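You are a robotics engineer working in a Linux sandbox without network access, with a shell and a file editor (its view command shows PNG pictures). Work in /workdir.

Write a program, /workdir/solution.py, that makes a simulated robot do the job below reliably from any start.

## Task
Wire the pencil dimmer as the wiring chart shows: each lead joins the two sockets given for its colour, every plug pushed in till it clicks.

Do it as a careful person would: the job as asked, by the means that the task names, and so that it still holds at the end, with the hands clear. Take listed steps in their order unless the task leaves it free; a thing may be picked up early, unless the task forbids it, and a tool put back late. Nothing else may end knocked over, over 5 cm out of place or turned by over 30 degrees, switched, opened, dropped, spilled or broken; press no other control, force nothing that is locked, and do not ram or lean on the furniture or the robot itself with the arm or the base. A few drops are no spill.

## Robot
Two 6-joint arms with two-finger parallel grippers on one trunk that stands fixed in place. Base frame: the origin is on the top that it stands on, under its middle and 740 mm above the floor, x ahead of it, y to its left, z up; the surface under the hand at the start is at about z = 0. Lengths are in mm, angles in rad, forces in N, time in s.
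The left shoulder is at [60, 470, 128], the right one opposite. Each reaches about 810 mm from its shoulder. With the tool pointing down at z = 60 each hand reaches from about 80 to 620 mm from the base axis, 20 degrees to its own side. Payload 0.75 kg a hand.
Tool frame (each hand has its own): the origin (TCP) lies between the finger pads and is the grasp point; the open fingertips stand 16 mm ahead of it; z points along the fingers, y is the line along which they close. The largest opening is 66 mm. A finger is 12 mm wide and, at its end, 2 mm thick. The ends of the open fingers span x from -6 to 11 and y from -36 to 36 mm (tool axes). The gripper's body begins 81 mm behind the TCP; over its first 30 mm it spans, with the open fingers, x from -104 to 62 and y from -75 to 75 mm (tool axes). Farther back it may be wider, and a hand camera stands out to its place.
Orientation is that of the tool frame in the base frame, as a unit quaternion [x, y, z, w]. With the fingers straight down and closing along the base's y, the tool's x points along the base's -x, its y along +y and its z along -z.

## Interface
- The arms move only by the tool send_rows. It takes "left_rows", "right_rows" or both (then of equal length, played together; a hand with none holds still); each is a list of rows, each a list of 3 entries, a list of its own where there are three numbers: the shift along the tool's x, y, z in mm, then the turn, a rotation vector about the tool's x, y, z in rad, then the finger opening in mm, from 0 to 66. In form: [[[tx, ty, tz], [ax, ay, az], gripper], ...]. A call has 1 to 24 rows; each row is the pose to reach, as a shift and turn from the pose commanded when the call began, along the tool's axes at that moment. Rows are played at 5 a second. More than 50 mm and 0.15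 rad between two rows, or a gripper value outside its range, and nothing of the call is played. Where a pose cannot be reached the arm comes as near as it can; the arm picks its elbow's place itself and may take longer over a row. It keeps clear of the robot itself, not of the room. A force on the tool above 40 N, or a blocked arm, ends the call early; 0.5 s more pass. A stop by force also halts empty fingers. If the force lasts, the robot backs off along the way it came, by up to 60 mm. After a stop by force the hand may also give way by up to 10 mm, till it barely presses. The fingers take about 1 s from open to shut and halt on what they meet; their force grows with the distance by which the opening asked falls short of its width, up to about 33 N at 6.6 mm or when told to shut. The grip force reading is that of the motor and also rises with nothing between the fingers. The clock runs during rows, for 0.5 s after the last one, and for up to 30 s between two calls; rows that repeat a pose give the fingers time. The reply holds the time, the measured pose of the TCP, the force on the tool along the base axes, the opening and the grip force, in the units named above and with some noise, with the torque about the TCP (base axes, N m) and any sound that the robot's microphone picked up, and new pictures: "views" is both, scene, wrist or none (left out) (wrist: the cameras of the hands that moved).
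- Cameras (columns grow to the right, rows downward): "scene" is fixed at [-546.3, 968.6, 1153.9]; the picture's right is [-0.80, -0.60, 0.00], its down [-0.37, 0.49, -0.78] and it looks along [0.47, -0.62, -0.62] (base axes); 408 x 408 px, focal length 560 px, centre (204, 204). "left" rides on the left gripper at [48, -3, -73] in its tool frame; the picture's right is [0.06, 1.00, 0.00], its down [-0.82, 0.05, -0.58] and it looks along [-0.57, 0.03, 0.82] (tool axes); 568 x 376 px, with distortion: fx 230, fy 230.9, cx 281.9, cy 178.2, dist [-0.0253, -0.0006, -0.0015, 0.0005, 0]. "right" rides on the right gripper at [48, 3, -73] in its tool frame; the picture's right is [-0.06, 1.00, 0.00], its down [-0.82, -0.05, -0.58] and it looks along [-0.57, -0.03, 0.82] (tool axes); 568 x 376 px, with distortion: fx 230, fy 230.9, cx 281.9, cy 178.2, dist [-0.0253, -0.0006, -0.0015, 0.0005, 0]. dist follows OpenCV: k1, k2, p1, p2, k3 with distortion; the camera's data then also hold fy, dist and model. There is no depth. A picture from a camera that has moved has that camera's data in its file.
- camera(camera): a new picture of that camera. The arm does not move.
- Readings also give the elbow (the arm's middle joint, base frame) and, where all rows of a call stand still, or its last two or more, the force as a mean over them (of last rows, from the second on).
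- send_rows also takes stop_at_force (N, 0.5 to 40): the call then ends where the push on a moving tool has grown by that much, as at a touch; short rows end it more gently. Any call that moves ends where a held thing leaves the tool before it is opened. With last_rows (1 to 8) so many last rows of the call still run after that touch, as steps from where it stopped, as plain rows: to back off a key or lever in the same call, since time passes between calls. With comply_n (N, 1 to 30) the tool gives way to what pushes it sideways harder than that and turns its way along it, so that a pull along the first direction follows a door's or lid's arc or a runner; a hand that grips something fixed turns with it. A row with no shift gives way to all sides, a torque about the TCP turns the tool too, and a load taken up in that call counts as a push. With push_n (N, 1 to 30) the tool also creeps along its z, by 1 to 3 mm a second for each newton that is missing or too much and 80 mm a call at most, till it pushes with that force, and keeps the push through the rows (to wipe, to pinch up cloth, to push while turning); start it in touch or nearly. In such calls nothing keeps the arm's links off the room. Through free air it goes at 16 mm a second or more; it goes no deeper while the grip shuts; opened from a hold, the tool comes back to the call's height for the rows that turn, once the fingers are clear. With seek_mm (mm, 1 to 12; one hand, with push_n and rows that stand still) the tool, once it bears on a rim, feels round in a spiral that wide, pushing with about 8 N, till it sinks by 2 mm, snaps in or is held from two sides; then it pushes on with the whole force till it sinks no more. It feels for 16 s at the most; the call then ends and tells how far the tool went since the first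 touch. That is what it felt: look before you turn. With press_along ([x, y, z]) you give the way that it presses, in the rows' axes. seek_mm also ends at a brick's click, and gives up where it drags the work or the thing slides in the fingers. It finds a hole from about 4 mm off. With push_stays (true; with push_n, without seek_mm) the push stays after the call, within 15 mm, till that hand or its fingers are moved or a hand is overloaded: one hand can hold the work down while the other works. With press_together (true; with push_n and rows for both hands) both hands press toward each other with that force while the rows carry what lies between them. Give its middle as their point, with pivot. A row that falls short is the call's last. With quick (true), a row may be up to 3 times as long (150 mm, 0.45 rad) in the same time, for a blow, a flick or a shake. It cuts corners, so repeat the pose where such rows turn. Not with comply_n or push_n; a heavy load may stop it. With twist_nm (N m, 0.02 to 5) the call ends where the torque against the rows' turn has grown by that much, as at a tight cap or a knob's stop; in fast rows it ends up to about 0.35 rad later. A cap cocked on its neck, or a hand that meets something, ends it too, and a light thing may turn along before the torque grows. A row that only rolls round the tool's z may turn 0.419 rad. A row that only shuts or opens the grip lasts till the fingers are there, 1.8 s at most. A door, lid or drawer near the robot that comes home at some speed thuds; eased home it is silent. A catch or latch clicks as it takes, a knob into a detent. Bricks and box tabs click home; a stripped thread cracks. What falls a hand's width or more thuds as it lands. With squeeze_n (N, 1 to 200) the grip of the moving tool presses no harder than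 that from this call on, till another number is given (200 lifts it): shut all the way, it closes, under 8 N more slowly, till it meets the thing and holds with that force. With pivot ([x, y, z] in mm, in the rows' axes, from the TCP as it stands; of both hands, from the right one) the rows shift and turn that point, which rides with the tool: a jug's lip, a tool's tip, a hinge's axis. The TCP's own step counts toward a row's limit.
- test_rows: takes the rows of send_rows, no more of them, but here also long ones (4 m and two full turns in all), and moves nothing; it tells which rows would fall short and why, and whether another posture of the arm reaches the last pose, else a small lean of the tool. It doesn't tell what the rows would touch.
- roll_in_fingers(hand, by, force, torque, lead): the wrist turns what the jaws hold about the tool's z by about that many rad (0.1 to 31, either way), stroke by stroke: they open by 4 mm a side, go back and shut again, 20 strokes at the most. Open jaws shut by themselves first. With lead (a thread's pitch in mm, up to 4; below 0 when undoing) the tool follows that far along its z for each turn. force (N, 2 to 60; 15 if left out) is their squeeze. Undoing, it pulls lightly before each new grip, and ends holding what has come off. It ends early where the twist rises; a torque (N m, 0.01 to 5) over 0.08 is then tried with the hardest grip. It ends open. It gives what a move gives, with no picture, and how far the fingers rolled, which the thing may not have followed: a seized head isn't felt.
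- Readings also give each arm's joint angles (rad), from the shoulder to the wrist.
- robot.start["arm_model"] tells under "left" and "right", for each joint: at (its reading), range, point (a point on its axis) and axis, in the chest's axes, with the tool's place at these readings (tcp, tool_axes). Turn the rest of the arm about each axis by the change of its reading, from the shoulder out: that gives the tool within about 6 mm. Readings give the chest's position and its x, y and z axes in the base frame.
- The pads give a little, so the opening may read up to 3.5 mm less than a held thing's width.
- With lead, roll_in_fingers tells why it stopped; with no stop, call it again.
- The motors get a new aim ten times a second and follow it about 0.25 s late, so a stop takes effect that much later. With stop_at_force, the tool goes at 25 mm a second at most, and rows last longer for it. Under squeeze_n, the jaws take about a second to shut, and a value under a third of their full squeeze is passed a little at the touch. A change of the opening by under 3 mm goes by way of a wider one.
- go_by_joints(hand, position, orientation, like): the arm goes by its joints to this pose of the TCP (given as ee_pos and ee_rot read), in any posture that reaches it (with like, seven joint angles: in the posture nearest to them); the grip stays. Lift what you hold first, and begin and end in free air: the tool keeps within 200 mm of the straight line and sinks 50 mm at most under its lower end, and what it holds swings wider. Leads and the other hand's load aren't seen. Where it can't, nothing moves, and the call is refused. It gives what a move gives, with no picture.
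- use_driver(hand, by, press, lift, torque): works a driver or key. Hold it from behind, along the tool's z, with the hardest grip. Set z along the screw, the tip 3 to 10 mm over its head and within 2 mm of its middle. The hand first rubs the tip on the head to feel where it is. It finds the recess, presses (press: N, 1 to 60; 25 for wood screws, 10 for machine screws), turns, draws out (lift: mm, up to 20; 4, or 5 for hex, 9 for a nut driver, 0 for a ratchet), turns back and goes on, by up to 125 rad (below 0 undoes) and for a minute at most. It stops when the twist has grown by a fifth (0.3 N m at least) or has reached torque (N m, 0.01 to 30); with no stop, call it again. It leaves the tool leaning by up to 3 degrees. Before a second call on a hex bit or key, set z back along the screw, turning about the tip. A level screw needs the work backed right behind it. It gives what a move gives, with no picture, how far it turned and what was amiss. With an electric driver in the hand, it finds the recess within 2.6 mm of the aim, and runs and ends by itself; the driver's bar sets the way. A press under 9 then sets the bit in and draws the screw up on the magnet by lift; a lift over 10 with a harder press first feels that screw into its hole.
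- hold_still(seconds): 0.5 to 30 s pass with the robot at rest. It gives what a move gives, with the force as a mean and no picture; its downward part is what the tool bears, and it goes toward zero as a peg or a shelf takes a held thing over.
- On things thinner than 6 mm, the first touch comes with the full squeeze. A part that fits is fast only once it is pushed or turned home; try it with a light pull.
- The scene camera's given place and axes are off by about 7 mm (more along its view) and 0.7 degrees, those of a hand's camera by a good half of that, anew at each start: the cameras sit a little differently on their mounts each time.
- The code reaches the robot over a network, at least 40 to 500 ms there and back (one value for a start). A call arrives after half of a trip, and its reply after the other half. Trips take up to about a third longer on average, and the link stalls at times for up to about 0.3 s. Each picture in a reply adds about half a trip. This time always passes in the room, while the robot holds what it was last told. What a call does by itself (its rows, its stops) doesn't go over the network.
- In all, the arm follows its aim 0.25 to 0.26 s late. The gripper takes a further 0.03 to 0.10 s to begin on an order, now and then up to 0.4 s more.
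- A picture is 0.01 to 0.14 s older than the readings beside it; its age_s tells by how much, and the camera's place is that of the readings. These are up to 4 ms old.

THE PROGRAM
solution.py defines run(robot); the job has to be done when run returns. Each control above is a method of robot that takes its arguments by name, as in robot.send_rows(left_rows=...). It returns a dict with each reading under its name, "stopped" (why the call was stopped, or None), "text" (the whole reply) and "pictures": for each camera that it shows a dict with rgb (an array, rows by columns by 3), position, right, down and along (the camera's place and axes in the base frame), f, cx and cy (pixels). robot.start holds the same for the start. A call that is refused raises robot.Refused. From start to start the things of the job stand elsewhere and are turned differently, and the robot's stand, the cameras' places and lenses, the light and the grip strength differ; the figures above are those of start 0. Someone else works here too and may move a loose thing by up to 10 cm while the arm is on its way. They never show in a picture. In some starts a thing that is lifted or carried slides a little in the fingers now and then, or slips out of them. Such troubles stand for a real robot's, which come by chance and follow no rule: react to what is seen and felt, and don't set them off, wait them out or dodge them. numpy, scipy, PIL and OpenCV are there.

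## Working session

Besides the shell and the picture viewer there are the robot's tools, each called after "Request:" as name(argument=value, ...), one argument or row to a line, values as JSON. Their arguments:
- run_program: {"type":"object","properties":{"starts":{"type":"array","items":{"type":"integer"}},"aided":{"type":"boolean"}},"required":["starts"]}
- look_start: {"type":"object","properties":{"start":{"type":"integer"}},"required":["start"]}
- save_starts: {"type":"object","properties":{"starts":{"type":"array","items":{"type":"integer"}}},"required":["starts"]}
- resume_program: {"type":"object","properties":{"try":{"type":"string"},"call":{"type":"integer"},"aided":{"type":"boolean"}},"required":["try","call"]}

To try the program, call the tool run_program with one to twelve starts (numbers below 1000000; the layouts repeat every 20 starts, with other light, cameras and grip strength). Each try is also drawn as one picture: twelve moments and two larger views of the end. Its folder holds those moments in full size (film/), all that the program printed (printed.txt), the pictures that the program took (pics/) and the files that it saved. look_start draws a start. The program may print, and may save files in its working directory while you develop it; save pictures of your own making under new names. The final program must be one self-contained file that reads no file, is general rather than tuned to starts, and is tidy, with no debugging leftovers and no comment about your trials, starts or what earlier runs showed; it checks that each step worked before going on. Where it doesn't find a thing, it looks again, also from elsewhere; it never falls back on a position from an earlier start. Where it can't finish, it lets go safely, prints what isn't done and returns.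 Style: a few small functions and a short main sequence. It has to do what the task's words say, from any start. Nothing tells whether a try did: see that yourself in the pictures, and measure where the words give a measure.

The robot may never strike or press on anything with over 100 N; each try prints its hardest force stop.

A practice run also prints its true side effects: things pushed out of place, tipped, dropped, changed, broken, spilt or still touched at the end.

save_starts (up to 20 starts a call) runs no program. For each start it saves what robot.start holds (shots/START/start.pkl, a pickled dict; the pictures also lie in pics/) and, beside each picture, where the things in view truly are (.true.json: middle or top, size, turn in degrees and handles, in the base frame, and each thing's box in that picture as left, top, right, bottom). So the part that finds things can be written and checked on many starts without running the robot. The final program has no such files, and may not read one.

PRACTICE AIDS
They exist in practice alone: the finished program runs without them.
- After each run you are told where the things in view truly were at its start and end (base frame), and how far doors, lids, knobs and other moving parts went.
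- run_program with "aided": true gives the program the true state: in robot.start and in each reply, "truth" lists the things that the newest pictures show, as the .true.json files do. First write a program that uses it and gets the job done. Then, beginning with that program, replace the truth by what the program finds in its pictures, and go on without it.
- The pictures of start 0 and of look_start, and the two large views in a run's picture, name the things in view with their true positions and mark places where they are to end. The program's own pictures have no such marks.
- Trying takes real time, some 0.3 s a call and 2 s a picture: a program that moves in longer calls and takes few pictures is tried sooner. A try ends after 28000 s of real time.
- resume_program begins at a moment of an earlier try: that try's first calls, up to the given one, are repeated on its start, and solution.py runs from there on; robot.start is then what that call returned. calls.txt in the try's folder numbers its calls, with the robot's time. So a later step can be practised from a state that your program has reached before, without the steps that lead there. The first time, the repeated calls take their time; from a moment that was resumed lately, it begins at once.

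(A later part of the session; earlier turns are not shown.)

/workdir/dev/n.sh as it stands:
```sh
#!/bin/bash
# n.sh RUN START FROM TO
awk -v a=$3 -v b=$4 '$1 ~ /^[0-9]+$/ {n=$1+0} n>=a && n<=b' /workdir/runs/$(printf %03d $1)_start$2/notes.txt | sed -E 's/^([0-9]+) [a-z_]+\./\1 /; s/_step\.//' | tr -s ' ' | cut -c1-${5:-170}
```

View /workdir/tmp/v.png

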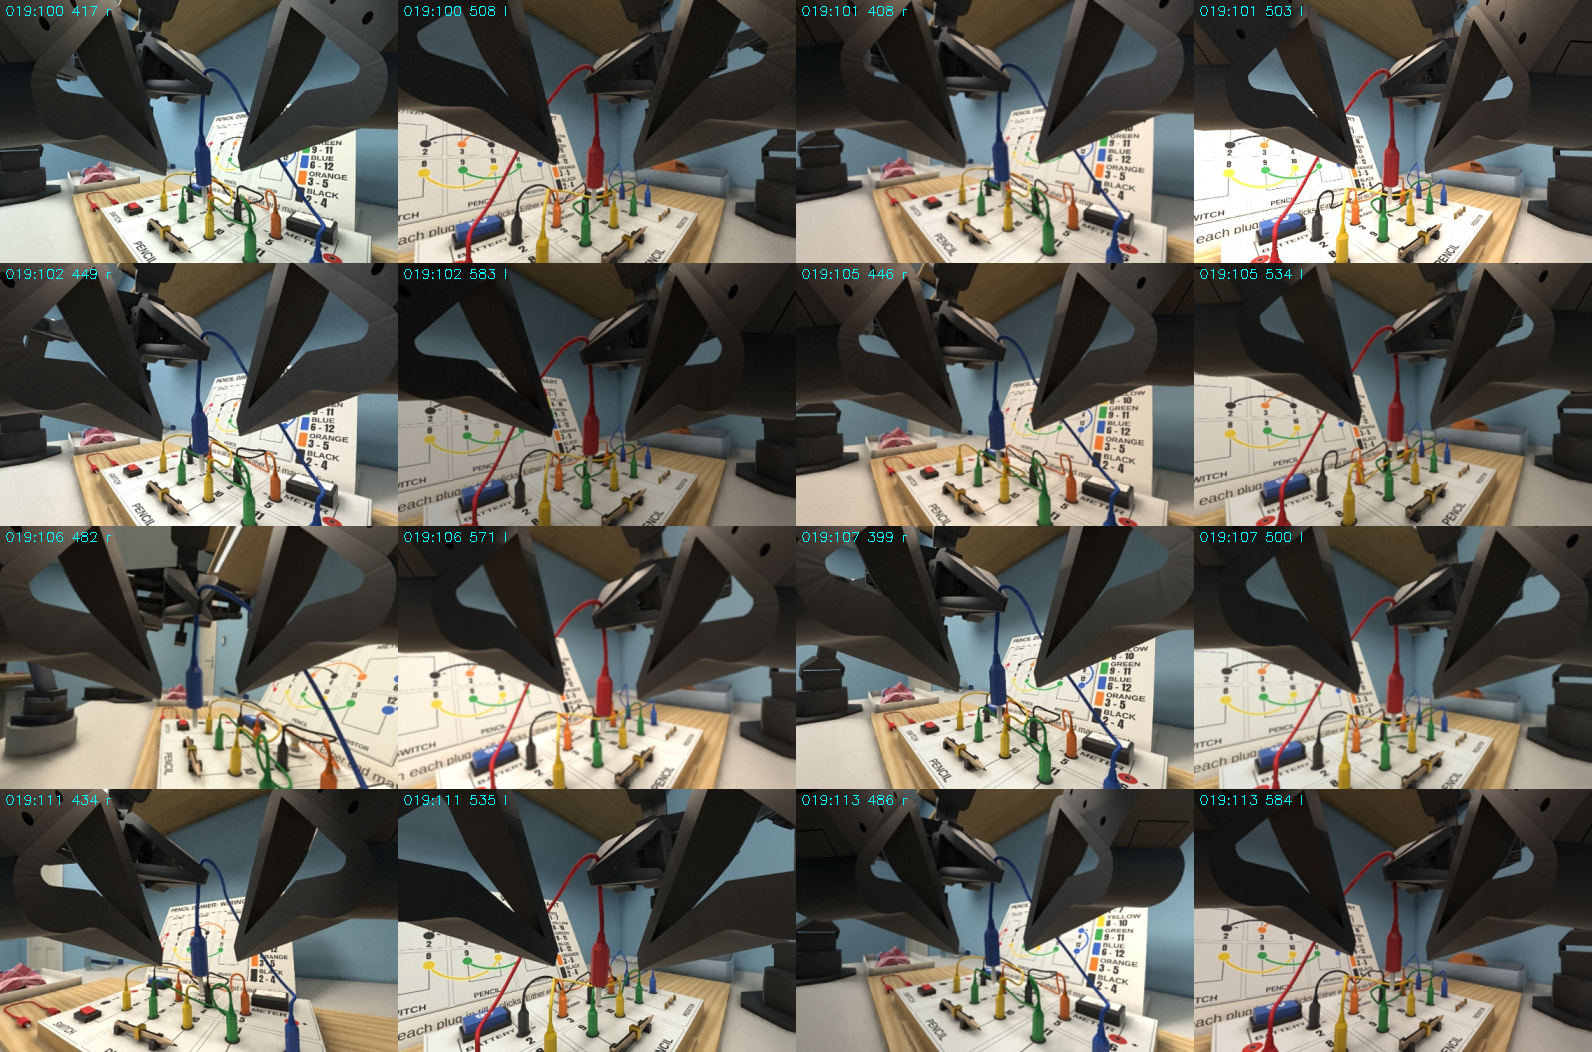

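```bash
cd /workdir && python3 dev/logs.py 022:51 4 0.7 770-783 808-824 877-898; bash dev/n.sh 22 51 815 830 170 | grep -v LOOK | cut -c1-200
```

```text
18
816 go_near.go L 1107.8 [-141.7 165.7 149. ] lag [ -1 -13 -1 -14 -3 9] F [ 3 -16 3] w 65.8
 FIND [815, 817] red 1.26 [-87.2 78.8 107.1] [ 47 22 -85] err [-0.1 -1. 0.9] ang [ 5. -29.4]
818 go_near.go L 1111.5 [-75.9 156.5 160.2] lag [ 3 19 -11 -21 2 11] F [-10 11 -5] w 65.8
 FIND [817, 819] red 1.26 [-87.3 78.6 107.1] [ 45 25 -86] err [ 0.3 -0.8 0.9] ang [-17.9 -23.5]
820 take_plug.go L 1116.0 [-89.1 125.9 125.7] lag [ -6 25 -26 -1 11 3] F [-4 25 -8] w 43.7
821 take_plug.go L 1118.8 [-75.4 104.3 108.3] lag [0 0 0 0 0 0] F [ 0 -15 -4] w 43.7 stopped in row 12 (left hand): the force on the tool passed its limit at 40 N (the re
SETBACK stopped in row 12 (left hand): the force on the tool passed its limit at 40 N (the readings are from after the stop) (hand on the other arm); the commanded pose i
PRINT red lead: stopped in row 12 (left hand): the force on the tool passed its limit at 40 N (the readings are from after the stop) (hand on the other arm); the commande
822 release.grip L 1119.6 [-75.9 104.6 107.4] lag [ 0 1 1 9 1 -4] F [ -4 -15 -5] w 43.7
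823 go_near.go L 1120.6 [-79.2 107.6 123.2] lag [ -1 -47 -45 41 8 49] F [ -7 10 -31] w 43.7
824 recover.park L 1121.5 [-76.4 116. 113.5] lag [0 0 0 0 0 0] F [ 0 23 -7] w 58.9 stopped in row 2 (left hand): the force on the tool passed its limit at 40 N (the readi
STEP red [1, 2, 3, 4, 5, 6, 7, 8, 9, 10, 11] [None, 'by its wire']
826 present.park L 1123.8 [-78.9 222.8 140.5] lag [0 0 0 0 0 0] F [ 5 -7 -6] w 66.0 stopped in row 6 (left hand): the force on the tool passed its limit at 56 N (the read
SETBACK stopped in row 6 (left hand): the force on the tool passed its limit at 56 N (the readings are from after the stop); the commanded pose is now the measured one
PRINT red lead: stopped in row 6 (left hand): the force on the tool passed its limit at 56 N (the readings are from after the stop); the commanded pose is now the measure
827 release.grip L 1124.6 [-76.4 215.6 138.7] lag [ 15 -57 50 -45 -48 21] F [-1 16 -5] w 66.0
828 go_near.go L 1125.6 [-76. 206.7 195.6] lag [ 17 -59 51 -47 -40 11] F [-2 18 -6] w 65.8
829 recover.park L 1127.6 [-71.8 432.5 175.8] lag [100 -27 39 -79 -28 118] F [ 6 -9 6] w 65.8
STEP red [1, 2, 3, 4, 5, 6, 7, 8, 9, 10, 11] [None, 'by its wire']
```

View /workdir/tmp/v.png

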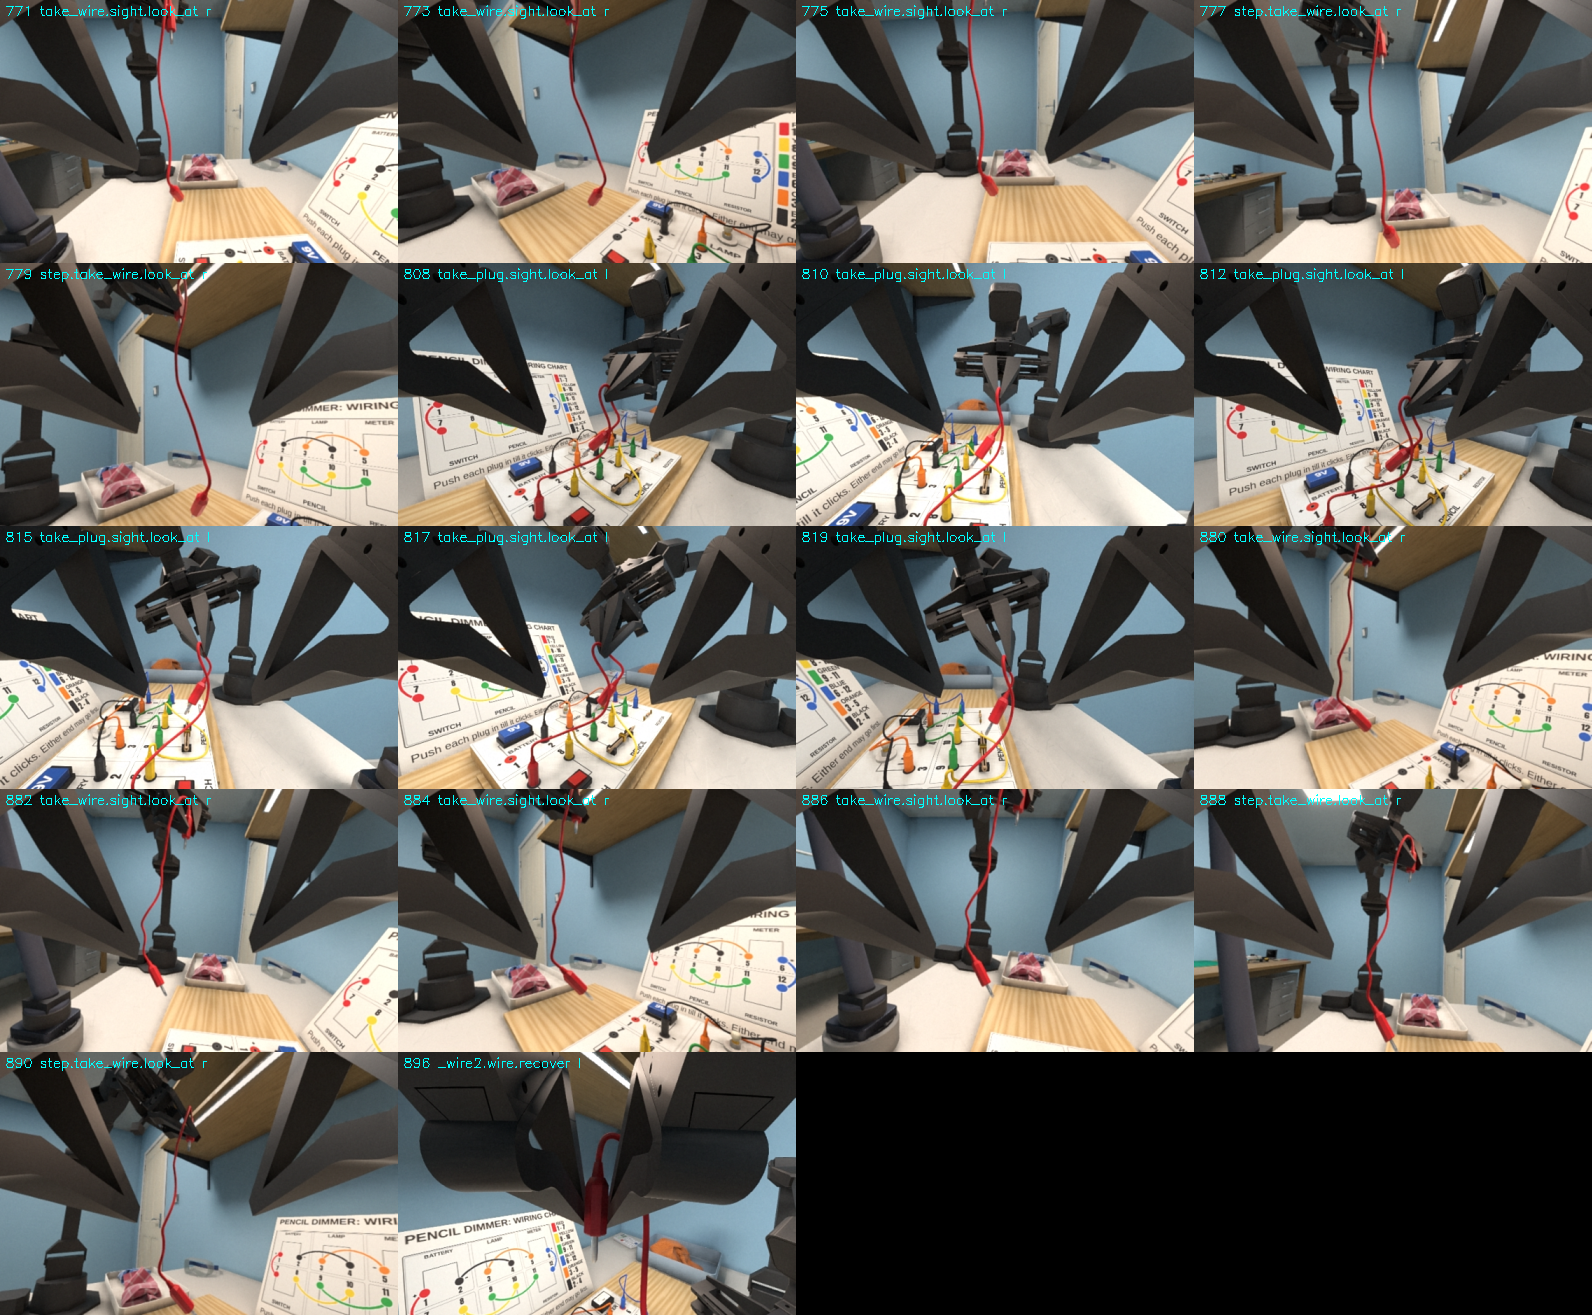

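```bash
cd /workdir && bash dev/n.sh 22 51 886 920 150 | grep -v LOOK | cut -c1-150; grep -h "take_wire.grip" runs/0{19,22}_start*/notes.txt | sed -E 's/.* w //' | tr '\n' ' '
```

```text
 FIND [884, 886] red 1.25 [-128.7 113.3 123.7] [ 57 -31 -76] err [-10.4 10.1 4.3] ang [-24.9 27.8]
887 go_near.go R 1213.2 [-121.2 15.9 216.9] lag [ 116 10 -33 -118 -122 297] F [9 8 3] w 66.0
889 go_near.go R 1216.5 [-174. 29.8 213.4] lag [ 32 120 -173 180 131 -58] F [ 2 10 3] w 66.0
891 take_wire.go R 1218.2 [-170.4 73. 204.6] lag [ 32 109 -165 284 52 -171] F [-1 -1 6] w 43.9
892 take_wire.nudge R 1219.0 [-154.7 89.3 194.9] lag [ 37 100 -176 324 36 -203] F [ -2 -10 -1] w 43.9
893 take_wire.nudge R 1219.8 [-152.1 101.7 192.4] lag [ 30 90 -165 321 21 -207] F [ -2 -11 0] w 43.9
894 take_wire.nudge R 1220.5 [-151. 105.6 190.9] lag [ 29 88 -166 328 18 -216] F [ -3 -11 0] w 43.9
895 take_wire.grip R 1222.1 [-150.7 106.9 191.1] lag [ 35 88 -163 333 30 -218] F [ -1 -10 -1] w 0.0
SETBACK the fingers have missed the wire
PRINT red lead: the fingers have missed the wire
897 release.grip R 1224.7 [-150.2 106.3 190.1] lag [ 33 87 -161 318 27 -203] F [0 0 1] w 28.1
898 go_near.go R 1225.9 [-177.8 38.3 195.5] lag [ 75 71 -158 327 45 -192] F [ 1 11 1] w 28.1
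899 recover.park R 1229.3 [ -37.9 -169.5 166.8] lag [100 33 -44 -8 154 202] F [-7 -5 -7] w 66.0
STEP red [1, 2, 3, 4, 5, 7, 8, 9, 10, 11] [(50, array([ 3.6, 0. , -0.9])), None]
900 _hang2.hang.park R 1230.1 [ -37.6 -169.5 167. ] lag [105 31 -41 -14 152 202] F [-8 -4 -7] w 66.0
901 go_near.go L 1231.9 [-108.2 132.1 323.5] lag [ 1 -4 -12 -8 8 6] F [ 7 -16 12] w 10.8
902 go_near.go R 1234.4 [-153.6 10.5 182.9] lag [ 42 128 -155 117 137 27] F [-1 -2 3] w 66.0
904 go_near.go R 1237.3 [-70. -9.3 191.1] lag [ 86 22 -10 -80 -38 259] F [-4 0 2] w 66.0
 FIND [903, 905] red 1.18 [-130.6 128.2 110.9] [ 38 -47 -80] err [-11.4 9.2 5.1] ang [-32.2 11.9]
906 go_near.go R 1241.2 [-173.9 52.9 166. ] lag [ 12 125 -172 174 120 -52] F [3 0 6] w 66.0
 FIND [905, 907] red 1.17 [-130.3 129.7 110.4] [ 31 -59 -75] err [ 1. 14.2 6.6] ang [-19.9 32.4]
908 go_near.go R 1245.5 [-121. 32.8 201.7] lag [ 111 6 -37 -122 -115 308] F [ 6 11 1] w 66.0
910 go_near.go R 1248.8 [-175.4 45.7 203.6] lag [ 28 117 -170 207 114 -84] F [3 6 3] w 66.0
912 take_wire.go R 1250.6 [-167.4 102.6 186.7] lag [ 26 94 -174 305 28 -190] F [ 0 -11 2] w 43.9
913 take_wire.nudge R 1251.4 [-156. 124.8 180.7] lag [ 27 86 -175 345 9 -228] F [ -3 -10 0] w 43.9
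914 take_wire.nudge R 1252.2 [-152.3 136.1 178.4] lag [ 23 82 -165 335 1 -222] F [ -2 -11 0] w 43.9
915 take_wire.nudge R 1252.9 [-150.9 140.6 177.5] lag [ 22 81 -162 335 1 -223] F [ -3 -10 0] w 43.9
916 take_wire.grip R 1254.3 [-150.9 141.7 176.8] lag [ 23 78 -159 336 4 -223] F [-1 -9 0] w 0.0
SETBACK the fingers have missed the wire
PRINT red lead: the fingers have missed the wire
918 release.grip R 1256.9 [-150.6 141.2 176. ] lag [ 25 79 -160 330 9 -210] F [ 0 0 -1] w 28.1
919 go_near.go R 1258.0 [-177.6 74.7 181.3] lag [ 70 50 -150 337 14 -203] F [ 0 13 -2] w 28.1
920 recover.park R 1261.6 [ -38.2 -169.7 165.6] lag [111 32 -45 -15 154 214] F [-6 -4 -7] w 66.0
STEP red [1, 2, 3, 4, 5, 7, 8, 9, 10, 11] [(50, array([ 3.6, 0. , -0.9])), None]
0.8 0.6 0.9 0.9 0.8 0.8 1.1 1.0 1.4 1.4 1.4 1.4 1.0 0.8 0.7 0.7 0.3 0.7 1.4 1.4 0.4 1.1 1.0 1.4 1.4 1.4 1.4 1.4 1.4 0.8 0.8 0.8 0.9 0.9 0.9 0.7 0.7 0.7 0.7 0.9 0.7 0.0 0.0 0.0 0.0 0.0 0.0 0.0 0.0 0.0 0.0 0.0 0.0 1.6 0.9 0.0 0.7 0.9 0.7 
```

```bash
cd /workdir && python3 dev/logs.py 022:106 4 0.7 540-553 584-590 826-830 907-915; bash dev/n.sh 22 106 580 606 150 | grep FIND | cut -c1-150
```

```text
17
 FIND [584, 586] blue 1.07 [-78.7 -89.2 98.6] [ 48 -58 -66] err [1.5 1.2 1.4] ang [-30.2 30.6]
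 FIND [586, 588] blue 1.11 [-78.9 -90.1 98.8] [ 48 -57 -66] err [1.1 0.5 1.2] ang [-3.1 42.7]
 FIND [591, 593] blue 0.31 [-71.6 -79.8 100.9] [-49 -87 7] err [-56.1 56.7 12.1] ang [-56.7 -7.1]
 FIND [593, 595] blue 0.29 [-62.6 -76.7 90.6] [ 58 -19 -80] err [-74.2 31.2 22.4] ang [-14.4 31.5]
 FIND [595, 597] blue 0.34 [-97.6 -65.4 114.5] [ 10 -15 -98] err [-47. 35.7 -2.5] ang [-4.1 9.3]
 FIND [597, 599] blue 0.33 [-58.8 -99.7 97.3] [-75 7 -66] err [-88.5 52.3 13.7] ang [ -0.5 -42.9]
 FIND [599, 601] blue 0.22 [ -66.3 -107.9 86.8] [ 50 34 -80] err [-14.6 -50.8 -78. ] ang [31.9 -9. ]
 FIND [601, 603] blue 0.23 [ -65.5 -104.2 84.6] [ 28 56 -78] err [ 23.2 -50.4 -75.9] ang [35.1 -4.6]
```

View /workdir/tmp/v.png

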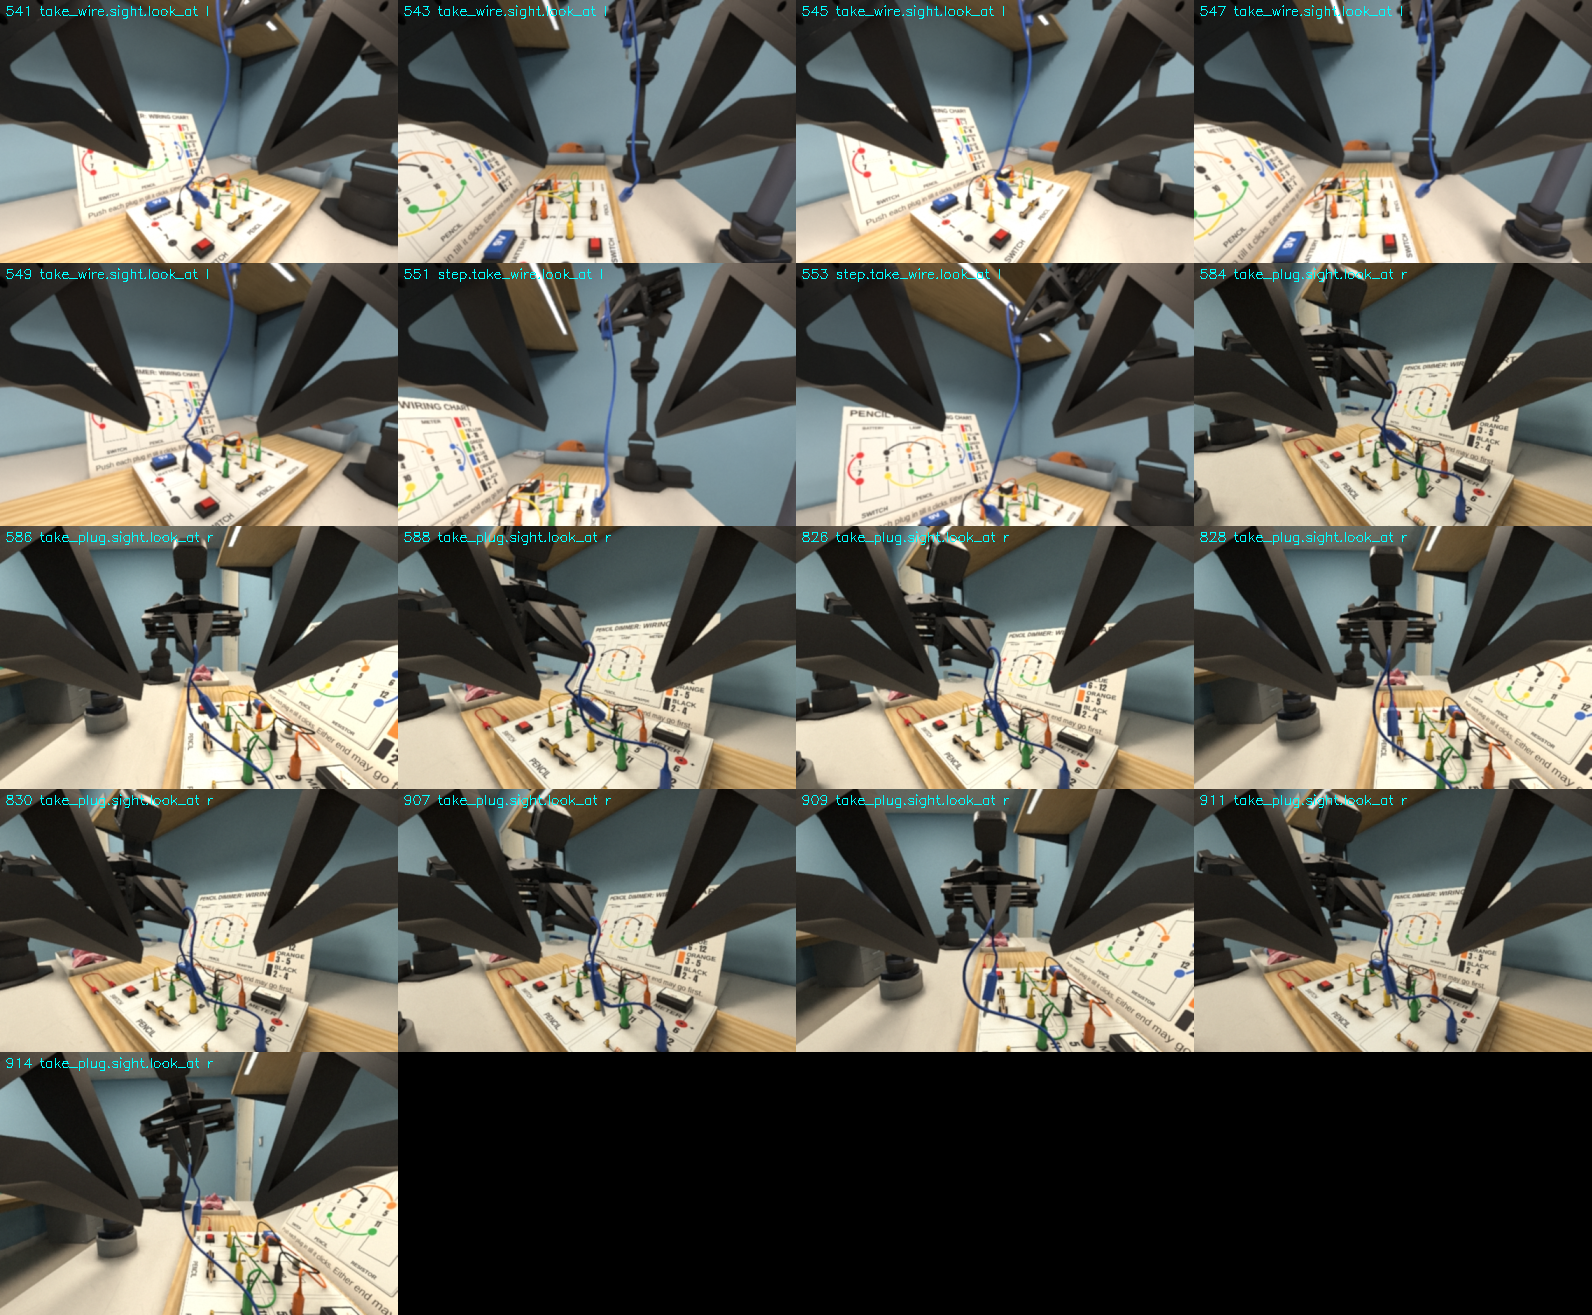

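```bash
cd /workdir && bash dev/n.sh 22 51 829 876 330 | grep -v "LOOK\|FIND\|PRINT" | cut -c1-330 | head -60
```

```text
829 recover.park L 1127.6 [-71.8 432.5 175.8] lag [100 -27 39 -79 -28 118] F [ 6 -9 6] w 65.8
STEP red [1, 2, 3, 4, 5, 6, 7, 8, 9, 10, 11] [None, 'by its wire']
831 present.park L 1128.9 [-71.9 434.1 175.7] lag [ 94 -23 36 -76 -28 115] F [ 6 -9 7] w 65.8
832 go_near.go R 1130.9 [-104.4 92.1 165.5] lag [ -3 26 16 67 -25 45] F [-10 -9 -2] w 0.2
833 go_near.go L 1133.3 [-151.9 150.7 144.6] lag [ 17 -54 29 -66 -53 40] F [-1 12 -3] w 65.8
835 go_near.go L 1136.0 [-101.1 162.6 142.8] lag [ 45 -50 42 -141 28 113] F [ 7 -13 3] w 65.8
837 go_near.go L 1140.2 [-141.5 151.9 156.4] lag [ 16 -51 49 -59 -43 31] F [ 1 -3 5] w 65.8
839 go_near.go R 1143.2 [-105.9 83.6 172.7] lag [-10 46 -22 47 8 74] F [-10 -12 -6] w 0.2
840 go_near.go L 1145.7 [-94.2 161.5 143.4] lag [ 48 -47 45 -131 35 106] F [ 9 -14 2] w 65.8
842 go_near.go L 1148.4 [-146.5 147.1 141.9] lag [ 21 -80 54 -75 -53 48] F [ 2 -15 2] w 65.8
844 go_near.go L 1152.2 [-75.2 152.2 167.3] lag [ 44 -10 29 -117 36 93] F [-9 11 -5] w 65.8
846 take_plug.go L 1155.2 [-67.9 147.7 163. ] lag [0 0 0 0 0 0] F [ 5 -10 5] w 43.7 stopped in row 5 (left hand): the force on the tool passed its limit at 44 N (the readings are from after the stop) (hand on the other arm); the commanded pose is now the measured one
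SETBACK stopped in row 5 (left hand): the force on the tool passed its limit at 44 N (the readings are from after the stop) (hand on the other arm); the commanded pose is now the measured one
847 release.grip L 1156.0 [-69. 147.8 161.6] lag [-2 1 -7 13 4 -9] F [ 6 -10 6] w 43.7
848 go_near.go L 1157.0 [-69.2 180.4 199.3] lag [ -1 -11 -23 5 13 -6] F [-2 0 -9] w 43.7
849 recover.park L 1160.2 [-65.1 436.9 168.2] lag [-7 0 -1 19 14 -7] F [ 8 -8 4] w 65.8
850 release.grip R 1162.1 [-96.1 76.5 175.5] lag [ 13 51 -15 62 -7 133] F [ 0 -1 -1] w 28.3
851 go_near.go R 1163.1 [-64.9 45.1 221.8] lag [ 2 25 -26 49 11 130] F [ 1 3 -6] w 28.3
852 recover.park R 1167.3 [ -37.3 -171.7 165.9] lag [113 7 -28 -27 138 220] F [9 8 7] w 66.0
STEP red [1, 2, 3, 4, 5, 6, 7, 8, 9, 10, 11] [None, None]
853 grip_seated.park R 1168.1 [ -37.2 -172.3 165.6] lag [115 8 -30 -27 139 215] F [8 8 5] w 66.0
854 grip_seated.go L 1170.7 [-52.5 173.8 135.3] lag [ -1 16 -17 -5 3 19] F [-4 11 0] w 27.8
856 grip_seated.go L 1172.4 [-52.1 165.9 63.4] lag [ 5 12 8 0 -4 15] F [ 0 -4 5] w 27.8
858 grip_seated.nudge L 1173.8 [-43.3 158.5 27.2] lag [ 3 11 -8 -12 -2 20] F [-6 11 3] w 27.8
859 grip_seated.nudge L 1174.6 [-35.3 151.4 17.3] lag [ 0 11 -7 -4 5 13] F [-6 11 4] w 27.8
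860 grip_seated.nudge L 1175.3 [-30.5 148.1 13.2] lag [ 3 10 -6 -3 5 13] F [-5 12 3] w 27.8
861 grip_seated.nudge L 1176.2 [-29.9 147.4 11.1] lag [ 3 9 -2 -16 -4 26] F [-5 10 2] w 27.8
862 shut_on.grip L 1177.4 [-32.9 144.9 11.2] lag [ 7 8 -1 -28 3 40] F [-5 4 4] w 10.8
863 go_near.go R 1179.4 [ 22.7 -64.7 145.5] lag [ 65 21 2 -52 64 199] F [-8 -7 -3] w 0.0
865 hold_panel.nudge R 1181.1 [ 36.2 -56.4 68.6] lag [ 70 -1 50 -79 48 242] F [0 0 7] w 0.0
866 hold_panel.nudge R 1181.9 [ 40.4 -53.2 31.4] lag [ 69 -8 66 -93 39 258] F [1 0 7] w 0.0
867 hold_panel.nudge R 1182.7 [ 40.3 -52.9 22.4] lag [ 68 -11 68 -96 45 261] F [2 0 8] w 0.0
868 hold_panel.press R 1183.5 [ 67.7 -48.1 22.6] lag [ 39 -6 61 -64 44 203] F [-10 -7 0] w 0.0
869 pull_out.press L 1184.6 [-33.7 146.2 11.4] lag [ 4 -25 4 -11 10 20] F [ 4 -10 -10] w 10.8
870 pull_out.press L 1185.5 [-33.4 146.7 11.6] lag [ 5 -37 -5 -10 4 21] F [ 5 -10 -14] w 10.8
871 pull_out.press L 1186.2 [-33.3 146.6 12.4] lag [ 5 -44 -13 -20 6 37] F [ 3 -9 -16] w 10.8
872 pull_out.press L 1187.1 [-31.7 143.5 31.1] lag [ 5 -21 -12 4 4 7] F [ 0 1 -6] w 10.8 heard: pop
873 pull_out.go L 1188.3 [-33.9 149.8 40.2] lag [ 5 -18 -16 -35 8 44] F [ 0 1 -7] w 10.8
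STEP red [1, 2, 3, 4, 5, 7, 8, 9, 10, 11] [(50, array([ 3.6, 0. , -0.9])), None]
874 go_near.go R 1189.7 [ 87.7 -41.2 147.7] lag [ 33 -23 29 -65 51 173] F [ 1 3 -8] w 0.0
875 _hang2.hang.park R 1191.9 [ -32.4 -172.3 167.2] lag [118 7 -25 -26 148 219] F [10 6 2] w 66.0
876 go_near.go L 1193.0 [-38.1 151.5 125.5] lag [ 8 -12 -27 -27 14 33] F [ 0 2 -8] w 10.8
```

```bash
cd /workdir && grep -h "stopped in row" runs/0*/notes.txt | grep -v "^SETBACK\|^PRINT" | sed -E 's/.*stopped in row [0-9]+//; s/[0-9]+ N/N/; s/\((left|right) hand\)//' | sort | uniq -c | sort -rn | cut -c1-420; grep -c "settle" runs/0*/notes.txt | grep -v ":0"
```

```text
     13  : the force on the tool passed its limit at N (the readings are from after the stop); the commanded pose is now the measured one
     12  : the force on the tool passed its limit at N (the readings are from after the stop) (hand on the other arm); the commanded pose is now the measured one
     10  : it sank and bears again, or is held from two sides; the commanded pose is now the measured one
      3  : the held thing left the tool; the commanded pose is now the measured one
      1  : the force on the tool changed by as much as was asked (hand on the other arm); the commanded pose now lies on the row's line, as far along as the tool got
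runs/018_start40/notes.txt:1
```

```bash
cd /workdir && grep -l go_by_joints runs/*/solution.py src/* dev/* tmp/*.py 2>/dev/null; grep -h go_by_joints runs/*/calls.txt | head; grep -n "settle" -B4 -A10 runs/018_start40/notes.txt | cut -c1-420; grep -h "out of reach" runs/0*/notes.txt | grep -v "a pose is" | cut -c1-500 | head
```

```text
runs/013_start0/solution.py
runs/013_start13/solution.py
runs/013_start5/solution.py
runs/013_start6/solution.py
runs/014_start0/solution.py
runs/014_start13/solution.py
runs/014_start2/solution.py
runs/014_start5/solution.py
runs/014_start6/solution.py
runs/014_start7/solution.py
119 154.8 s go_by_joints
121 156.8 s go_by_joints
155 190.6 s go_by_joints
158 193.5 s go_by_joints
202 254.0 s go_by_joints
205 256.9 s go_by_joints
223 288.8 s go_by_joints
226 293.0 s go_by_joints
257 356.9 s go_by_joints
260 359.8 s go_by_joints
783-641 _step.step.take_plug LOOK R moved [ 0.1  0.8 -0.5]
784-  FIND [637, 639, 641] blue 0.74 [-44.8 -64.3  78.7] [-54 -58 -61] err [-12.9  -5.4   0.3] ang [-45.1  -6. ]
785-642 step.take_plug.nudge R 949.6 [-36.5 -72.1 104. ] lag [ 35  58   4  19 -15 -73] F [-12 -35  12] w 43.7
786-643 step.take_plug.nudge R 950.6 [-35.  -70.6 102.6] lag [ 41  84  18  19 -32 -76] F [ -8 -32  17] w 43.7 right hand out of reach, approached as far as the arm can: row 1 (row 1: the arm would meet the other arm; short by 13.0 mm and 0.017 rad)
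787:644 take_plug.nudge.settle R 951.7 [-34.7 -70.4 102.2] lag [0 0 0 0 0 0] F [ 0 -1 -1] w 43.7 stopped in row 1 (right hand): the force on the tool changed by as much as was asked (hand on the other arm); the commanded pose now lies on the row's line, as far along as the tool got
788-SETBACK a move has fallen short
789-PRINT blue lead: a move has fallen short
790-645 recover.release.grip R 952.6 [-34.7 -70.4 102.2] lag [0 0 0 0 0 0] F [ 0 -1 -1] w 43.7
791-646 release.go_near.go R 953.7 [-36.3 -76.5 143.7] lag [ -3 -31 -21   3  -4  -3] F [ -8 -10 -21] w 43.7
792-647 wire.recover.park R 955.4 [ -76.7 -199.5  168.7] lag [-3 -8  6 -7 -5  6] F [6 8 5] w 65.7
793-STEP blue [1, 2, 3, 4, 7, 8, 9, 10, 11] ['by its wire', None]
794-648 step.present.park R 956.3 [ -76.8 -201.4  168.5] lag [ 1  1 -3 -6  1  6] F [7 7 6] w 65.7
795-649 present.go_near.go L 958.0 [-41.2 -65.9 136.6] lag [-93  20 -87 -28  21   2] F [-13  16  -1] w 0.9
796-650 look_at.go_near.go R 960.3 [ -93.3 -128.2  127.4] lag [ -8  -4   6  24  -8 -36] F [6 6 4] w 65.7
797-651 take_plug.sight.look_at LOOK R moved [-0.6  1.2  0.7]
355 step.pick_up.nudge R 440.4 [-118.1 -242.6   -2.8] lag [  3  36  16  13 -33 -33] F [ 3 -1  7] w 27.8 right hand out of reach, approached as far as the arm can: row 1 (row 1: the arm would meet the robot's body; short by 6.0 mm and 0.0 rad)
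356 step.pick_up.nudge R 441.2 [-117.8 -242.1   -3. ] lag [ -5  74  27  40 -58 -84] F [ 2 -4  6] w 27.8 right hand out of reach, approached as far as the arm can: row 1 (row 1: the arm would meet the robot's body; short by 8.0 mm and 0.0 rad)
357 step.pick_up.nudge R 441.9 [-118.3 -242.1   -3.3] lag [  -7   91   28   51  -67 -103] F [ 3 -3  7] w 27.8 right hand out of reach, approached as far as the arm can: row 1 (row 1: the arm would meet the robot's body; short by 3.0 mm and 0.0 rad)
560 step.pick_up.nudge R 681.8 [-114.9 -242.8    3.1] lag [ 11  68  18  27 -50 -52] F [ 2 -2  8] w 27.6 right hand out of reach, approached as far as the arm can: row 1 (row 1: the arm would meet the robot's body; short by 11.0 mm and 0.017 rad)
561 step.pick_up.nudge R 682.6 [-115.1 -242.5    2. ] lag [ 12 102  29  54 -77 -94] F [2 0 8] w 27.6 right hand out of reach, approached as far as the arm can: row 1 (row 1: the arm would meet the robot's body; short by 7.0 mm and 0.0 rad)
643 step.take_plug.nudge R 950.6 [-35.  -70.6 102.6] lag [ 41  84  18  19 -32 -76] F [ -8 -32  17] w 43.7 right hand out of reach, approached as far as the arm can: row 1 (row 1: the arm would meet the other arm; short by 13.0 mm and 0.017 rad)
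1331 let_go.release.grip R 1892.6 [ -9.6 -90.8  61.8] lag [ 208 -145   53 -735 -244 1010] F [-1  0  0] w 28.1 right hand out of reach, approached as far as the arm can: row 1 (row 1: the arm can't take that pose from this posture; short by 0.0 mm and 0.052 rad)
```

```bash
cd /workdir && grep -n "go_by_joints" -B8 -A8 runs/014_start0/solution.py | head -60; grep -h go_by_joints runs/014_start0/calls.txt | head -3; n=$(grep -h go_by_joints runs/014_start0/calls.txt | head -1 | cut -d' ' -f1); bash dev/n.sh 14 0 $((n-2)) $((n+8)) 300
```

```text
313-        place, axes = self.hand()
314-        if place[2] < height - 20:
315-            self.go_near(np.r_[place[:2], height], axes)
316-
317-    def settle(self):
318-        """Makes the commanded pose the measured one, so that it is known again after a stop."""
319-        now = self.robot.hold_still(seconds=.5)
320-        self.read(now)
321:        self.robot.go_by_joints(hand=self.side, position=now[self.side + '_ee_pos'], orientation=now[self.side + '_ee_rot'],
322-                                like=now[self.side + '_joint angles'])
323-        self.aim = self.q
324-
325-
326-def rows_for(arm, start, path):
327-    place, axes = forward(arm.side, start)
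328-    poses = (forward(arm.side, q) for q in path)
329-    return [[(axes.T @ (p - place)).tolist(), rotation_vector(axes.T @ a).tolist(), float(arm.opening)] for p, a in poses]
1 park R 1.8 [ -83. -192. 175.] lag [ 4 -8 9 -7 -1 3] F [6 7 7] w 65.9
2 go_near.go L 3.1 [-24.9 111.7 155.2] lag [ 0 24 -26 -8 9 3] F [-14 24 -11] w 65.9
3 calibrate LOOK L moved [-1.9 0. -0.5]
4 go_near.go L 6.1 [-19.2 99.4 105.1] lag [ -1 -22 23 0 -16 8] F [ 4 -8 1] w 65.9
5 calibrate LOOK L moved [ 0.2 -2. -0. ]
6 go_near.go L 9.5 [-88.9 99.6 78.2] lag [ -1 -31 10 0 -9 1] F [ 5 -20 0] w 65.9
7 calibrate LOOK L moved [ 0.3 0.6 -0.8]
8 go_near.go L 12.5 [ -1.2 151. 93.7] lag [ 4 15 -10 -10 4 4] F [-17 17 -7] w 65.9
```

```bash
cd /workdir && grep -c go_by_joints runs/01[34]_*/calls.txt; for r in runs/01[34]_*; do for n in $(grep go_by_joints $r/calls.txt | head -3 | cut -d' ' -f1); do echo "== $r $n"; sed -n "$((n-2)),$((n+2))p" $r/calls.txt | tr '\n' ';'; echo; awk -v a=$((n-2)) -v b=$((n+4)) '$1 ~ /^[0-9]+$/ {n=$1+0} n>=a && n<=b' $r/notes.txt | grep -v "FIND\|PRINT" | tr -s ' ' | cut -c1-200; done; done 2>&1 | head -90
```

```text
runs/013_start0/calls.txt:10
runs/013_start13/calls.txt:10
runs/013_start5/calls.txt:10
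runs/013_start6/calls.txt:10
runs/014_start0/calls.txt:0
runs/014_start13/calls.txt:0
runs/014_start2/calls.txt:0
runs/014_start5/calls.txt:0
runs/014_start6/calls.txt:0
runs/014_start7/calls.txt:0
== runs/013_start0 119
117 152.7 s send_rows;118 153.9 s hold_still;119 154.8 s go_by_joints;120 155.9 s hold_still;121 156.8 s go_by_joints;
117 insert.enter.press L 152.7 [31.9 26. 27.7] lag [ -1 25 10 -18 -7 4] F [-1 -4 12] w 10.9
SETBACK the pin does not find the hole
122 rise.go_near.go L 158.1 [32.1 28.5 92.6] lag [ -1 -49 -21 -6 7 11] F [ 1 0 -8] w 10.9
STEP green [] [(48, array([3.3, 0. , 0.9])), (52, array([ 5.4, 0. , -1.1]))]
123 step.insert.move_both L 159.0 [31.5 29.5 88.3] lag [ 3 -36 -8 0 1 0] F [ 6 -18 1] w 10.9
123 step.insert.move_both R 159.0 [ 21.2 -101.2 145.4] lag [ 3 -5 -6 -4 -2 10] F [ 2 -2 1] w 11.3
== runs/013_start0 121
119 154.8 s go_by_joints;120 155.9 s hold_still;121 156.8 s go_by_joints;122 158.1 s send_rows;123 159.0 s send_rows;
122 rise.go_near.go L 158.1 [32.1 28.5 92.6] lag [ -1 -49 -21 -6 7 11] F [ 1 0 -8] w 10.9
STEP green [] [(48, array([3.3, 0. , 0.9])), (52, array([ 5.4, 0. , -1.1]))]
123 step.insert.move_both L 159.0 [31.5 29.5 88.3] lag [ 3 -36 -8 0 1 0] F [ 6 -18 1] w 10.9
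123 step.insert.move_both R 159.0 [ 21.2 -101.2 145.4] lag [ 3 -5 -6 -4 -2 10] F [ 2 -2 1] w 11.3
124 step.insert.go L 160.1 [32.7 29.8 54. ] lag [ 2 -7 8 9 -14 -3] F [ 1 -3 6] w 10.9
125 _step.step.insert LOOK R moved [ 0.8 -0.5 -0.5]
== runs/013_start0 155
153 188.5 s send_rows;154 189.7 s hold_still;155 190.6 s go_by_joints;156 191.5 s send_rows;157 192.6 s hold_still;
153 let_go.go_near.go R 188.5 [ -10.5 -114.1 91.9] lag [ 4 -29 7 2 4 0] F [ 9 8 -1] w 27.7
SETBACK the green plug has shifted in the fingers
156 wire.recover.grip L 191.5 [ 21.1 40.1 118.8] lag [ 1 -3 -2 3 3 -3] F [ 0 -1 4] w 27.7
159 wire.recover.grip R 194.4 [ -12.2 -115.4 91.2] lag [-1 -1 0 2 -2 -7] F [0 0 3] w 27.7
== runs/013_start13 110
108 138.8 s send_rows;109 139.8 s hold_still;110 140.7 s go_by_joints;111 141.5 s send_rows;112 142.5 s hold_still;
108 let_go.go_near.go R 138.8 [ -11.4 -110.5 106.1] lag [ 7 -10 8 1 5 4] F [ 7 9 -1] w 28.0
SETBACK the green plug has shifted in the fingers
111 wire.recover.grip L 141.5 [ 22.4 38.4 132. ] lag [ 0 -5 -3 -2 2 1] F [0 0 4] w 27.8
114 wire.recover.grip R 144.1 [ -13.2 -112.1 104.1] lag [-1 -1 -3 1 -2 -4] F [0 0 4] w 28.0
== runs/013_start13 113
111 141.5 s send_rows;112 142.5 s hold_still;113 143.3 s go_by_joints;114 144.1 s send_rows;115 146.7 s send_rows;
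111 wire.recover.grip L 141.5 [ 22.4 38.4 132. ] lag [ 0 -5 -3 -2 2 1] F [0 0 4] w 27.8
114 wire.recover.grip R 144.1 [ -13.2 -112.1 104.1] lag [-1 -1 -3 1 -2 -4] F [0 0 4] w 28.0
115 wire.recover.park L 146.7 [-77.6 393.1 162.5] lag [ 4 -18 0 -1 4 -1] F [ 6 -7 3] w 65.8
116 rise.go_near.go R 147.5 [ -16. -115.3 115.3] lag [ 1 -17 -24 11 11 -9] F [ 1 0 -8] w 28.0
117 wire.recover.park R 149.9 [ -79.9 -202.2 161.5] lag [ -4 -17 -10 6 -1 0] F [ 0 2 -8] w 65.9
STEP green [2] [None, None]
== runs/013_start13 158
156 200.4 s send_rows;157 201.5 s hold_still;158 202.3 s go_by_joints;159 203.2 s send_rows;160 204.2 s hold_still;
156 let_go.go_near.go L 200.4 [-143.5 188. 148.8] lag [ 5 -26 13 14 -7 -15] F [ 2 -10 -1] w 27.8
SETBACK the green plug has shifted in the fingers
159 wire.recover.grip L 203.2 [-144.6 189.6 147.3] lag [ 1 0 -3 -4 -1 6] F [-1 -1 4] w 27.8
162 wire.recover.park L 208.2 [-78.7 396. 157.2] lag [ 6 -22 -13 -10 5 7] F [ 2 -2 -7] w 65.9
STEP green [] [None, (52, array([ 2., 0., -2.]))]
== runs/013_start5 92
90 119.4 s send_rows;91 120.5 s hold_still;92 121.3 s go_by_joints;93 122.1 s send_rows;94 123.1 s hold_still;
90 let_go.go_near.go L 119.4 [-138.9 141.4 156. ] lag [ -2 -18 3 -18 -2 6] F [ 3 -11 -1] w 27.9
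SETBACK the green plug has shifted in the fingers
93 wire.recover.grip L 122.1 [-140.2 143.3 155.1] lag [ 1 0 0 7 -2 -4] F [0 0 4] w 27.9
96 wire.recover.park L 127.3 [-84.8 341.2 160. ] lag [ 7 -22 -13 -8 6 1] F [ 1 -2 -7] w 65.9
STEP green [] [None, (52, array([ 5.2, 0. , -1.9]))]
== runs/013_start5 95
93 122.1 s send_rows;94 123.1 s hold_still;95 123.9 s go_by_joints;96 127.3 s send_rows;97 128.1 s send_rows;
93 wire.recover.grip L 122.1 [-140.2 143.3 155.1] lag [ 1 0 0 7 -2 -4] F [0 0 4] w 27.9
96 wire.recover.park L 127.3 [-84.8 341.2 160. ] lag [ 7 -22 -13 -8 6 1] F [ 1 -2 -7] w 65.9
STEP green [] [None, (52, array([ 5.2, 0. , -1.9]))]
97 step.hang.park L 128.1 [-85. 341.2 161.2] lag [ 1 -21 -10 -1 2 -2] F [ 0 -1 -8] w 65.9
98 step.hang.go R 128.8 [-111.8 45.4 321.9] lag [ -5 -5 -13 3 -4 -9] F [ -4 -15 -11] w 11.5
99 take.go_near.go L 131.2 [-160.8 139.9 140.1] lag [ 0 -1 0 4 -13 4] F [-1 1 5] w 65.9
== runs/013_start5 135
133 165.8 s send_rows;134 166.9 s hold_still;135 167.7 s go_by_joints;136 168.5 s send_rows;137 169.5 s hold_still;
133 let_go.go_near.go R 165.8 [ -8.8 -114.3 87.1] lag [ 6 -32 3 17 7 -16] F [ 7 10 -2] w 27.5
SETBACK the green plug has shifted in the fingers
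136 wire.recover.grip L 168.5 [ 20.6 41.9 119.9] lag [-1 -4 -6 -2 4 0] F [ 1 -2 5] w 27.9
139 wire.recover.grip R 171.1 [ -10.8 -116.2 86. ] lag [-1 -1 -2 2 -2 -3] F [-1 1 5] w 27.5
== runs/013_start6 95
93 152.9 s send_rows;94 154.3 s hold_still;95 155.3 s go_by_joints;96 156.3 s send_rows;97 157.7 s hold_still;
93 let_go.go_near.go L 152.9 [-138.4 235.4 164.1] lag [ 4 -23 11 -26 -7 20] F [ 2 -13 0] w 27.7
SETBACK the green plug has shifted in the fingers
96 wire.recover.grip L 156.3 [-139.1 237.8 163.1] lag [ 1 0 -1 4 -1 -2] F [-1 0 4] w 27.7
99 wire.recover.park L 162.1 [-76.2 445. 156.9] lag [ 6 -27 -11 -4 7 -2] F [ 2 -3 -9] w 65.9
STEP green [] [None, (52, array([ 5. , -0. , -2.7]))]
== runs/013_start6 98
96 156.3 s send_rows;97 157.7 s hold_still;98 158.7 s go_by_joints;99 162.1 s send_rows;100 163.2 s send_rows;
96 wire.recover.grip L 156.3 [-139.1 237.8 163.1] lag [ 1 0 -1 4 -1 -2] F [-1 0 4] w 27.7
99 wire.recover.park L 162.1 [-76.2 445. 156.9] lag [ 6 -27 -11 -4 7 -2] F [ 2 -3 -9] w 65.9
STEP green [] [None, (52, array([ 5. , -0. , -2.7]))]
100 step.hang.park L 163.2 [-76.6 445. 157.5] lag [ 3 -27 -9 2 4 -4] F [ 1 -3 -8] w 65.9
101 step.hang.go R 164.2 [-110.9 142.3 325.8] lag [-6 -5 -3 9 -8 -6] F [-1 -6 -2] w 11.3
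102 take.go_near.go L 166.6 [-157.5 236.5 145.7] lag [-10 3 0 13 -4 -10] F [1 0 7] w 65.9
== runs/013_start6 153
151 225.7 s send_rows;152 227.0 s hold_still;153 228.1 s go_by_joints;154 229.6 s hold_still;155 230.6 s go_by_joints;
151 push_home.pull_out.press L 225.7 [35.2 22.8 46.6] lag [ -1 -57 -5 17 -11 -9] F [ 1 -2 -6] w 10.9
SETBACK the plug does not click
156 rise.go_near.go L 232.1 [34.4 24.5 88.9] lag [ 1 -48 -26 -9 4 18] F [ 2 0 -9] w 10.9
STEP green [] [(58, array([ 3.1, 0.4, -2.6])), (52, array([ 5. , -0. , -2.7]))]
157 step.insert.move_both L 233.1 [32.1 27. 83.9] lag [ 5 -38 -11 -7 4 16] F [ 6 -18 -3] w 10.9
157 step.insert.move_both R 233.1 [ 20. -101. 144.4] lag [-1 -4 -9 6 0 -2] F [-6 -2 -4] w 11.3
```

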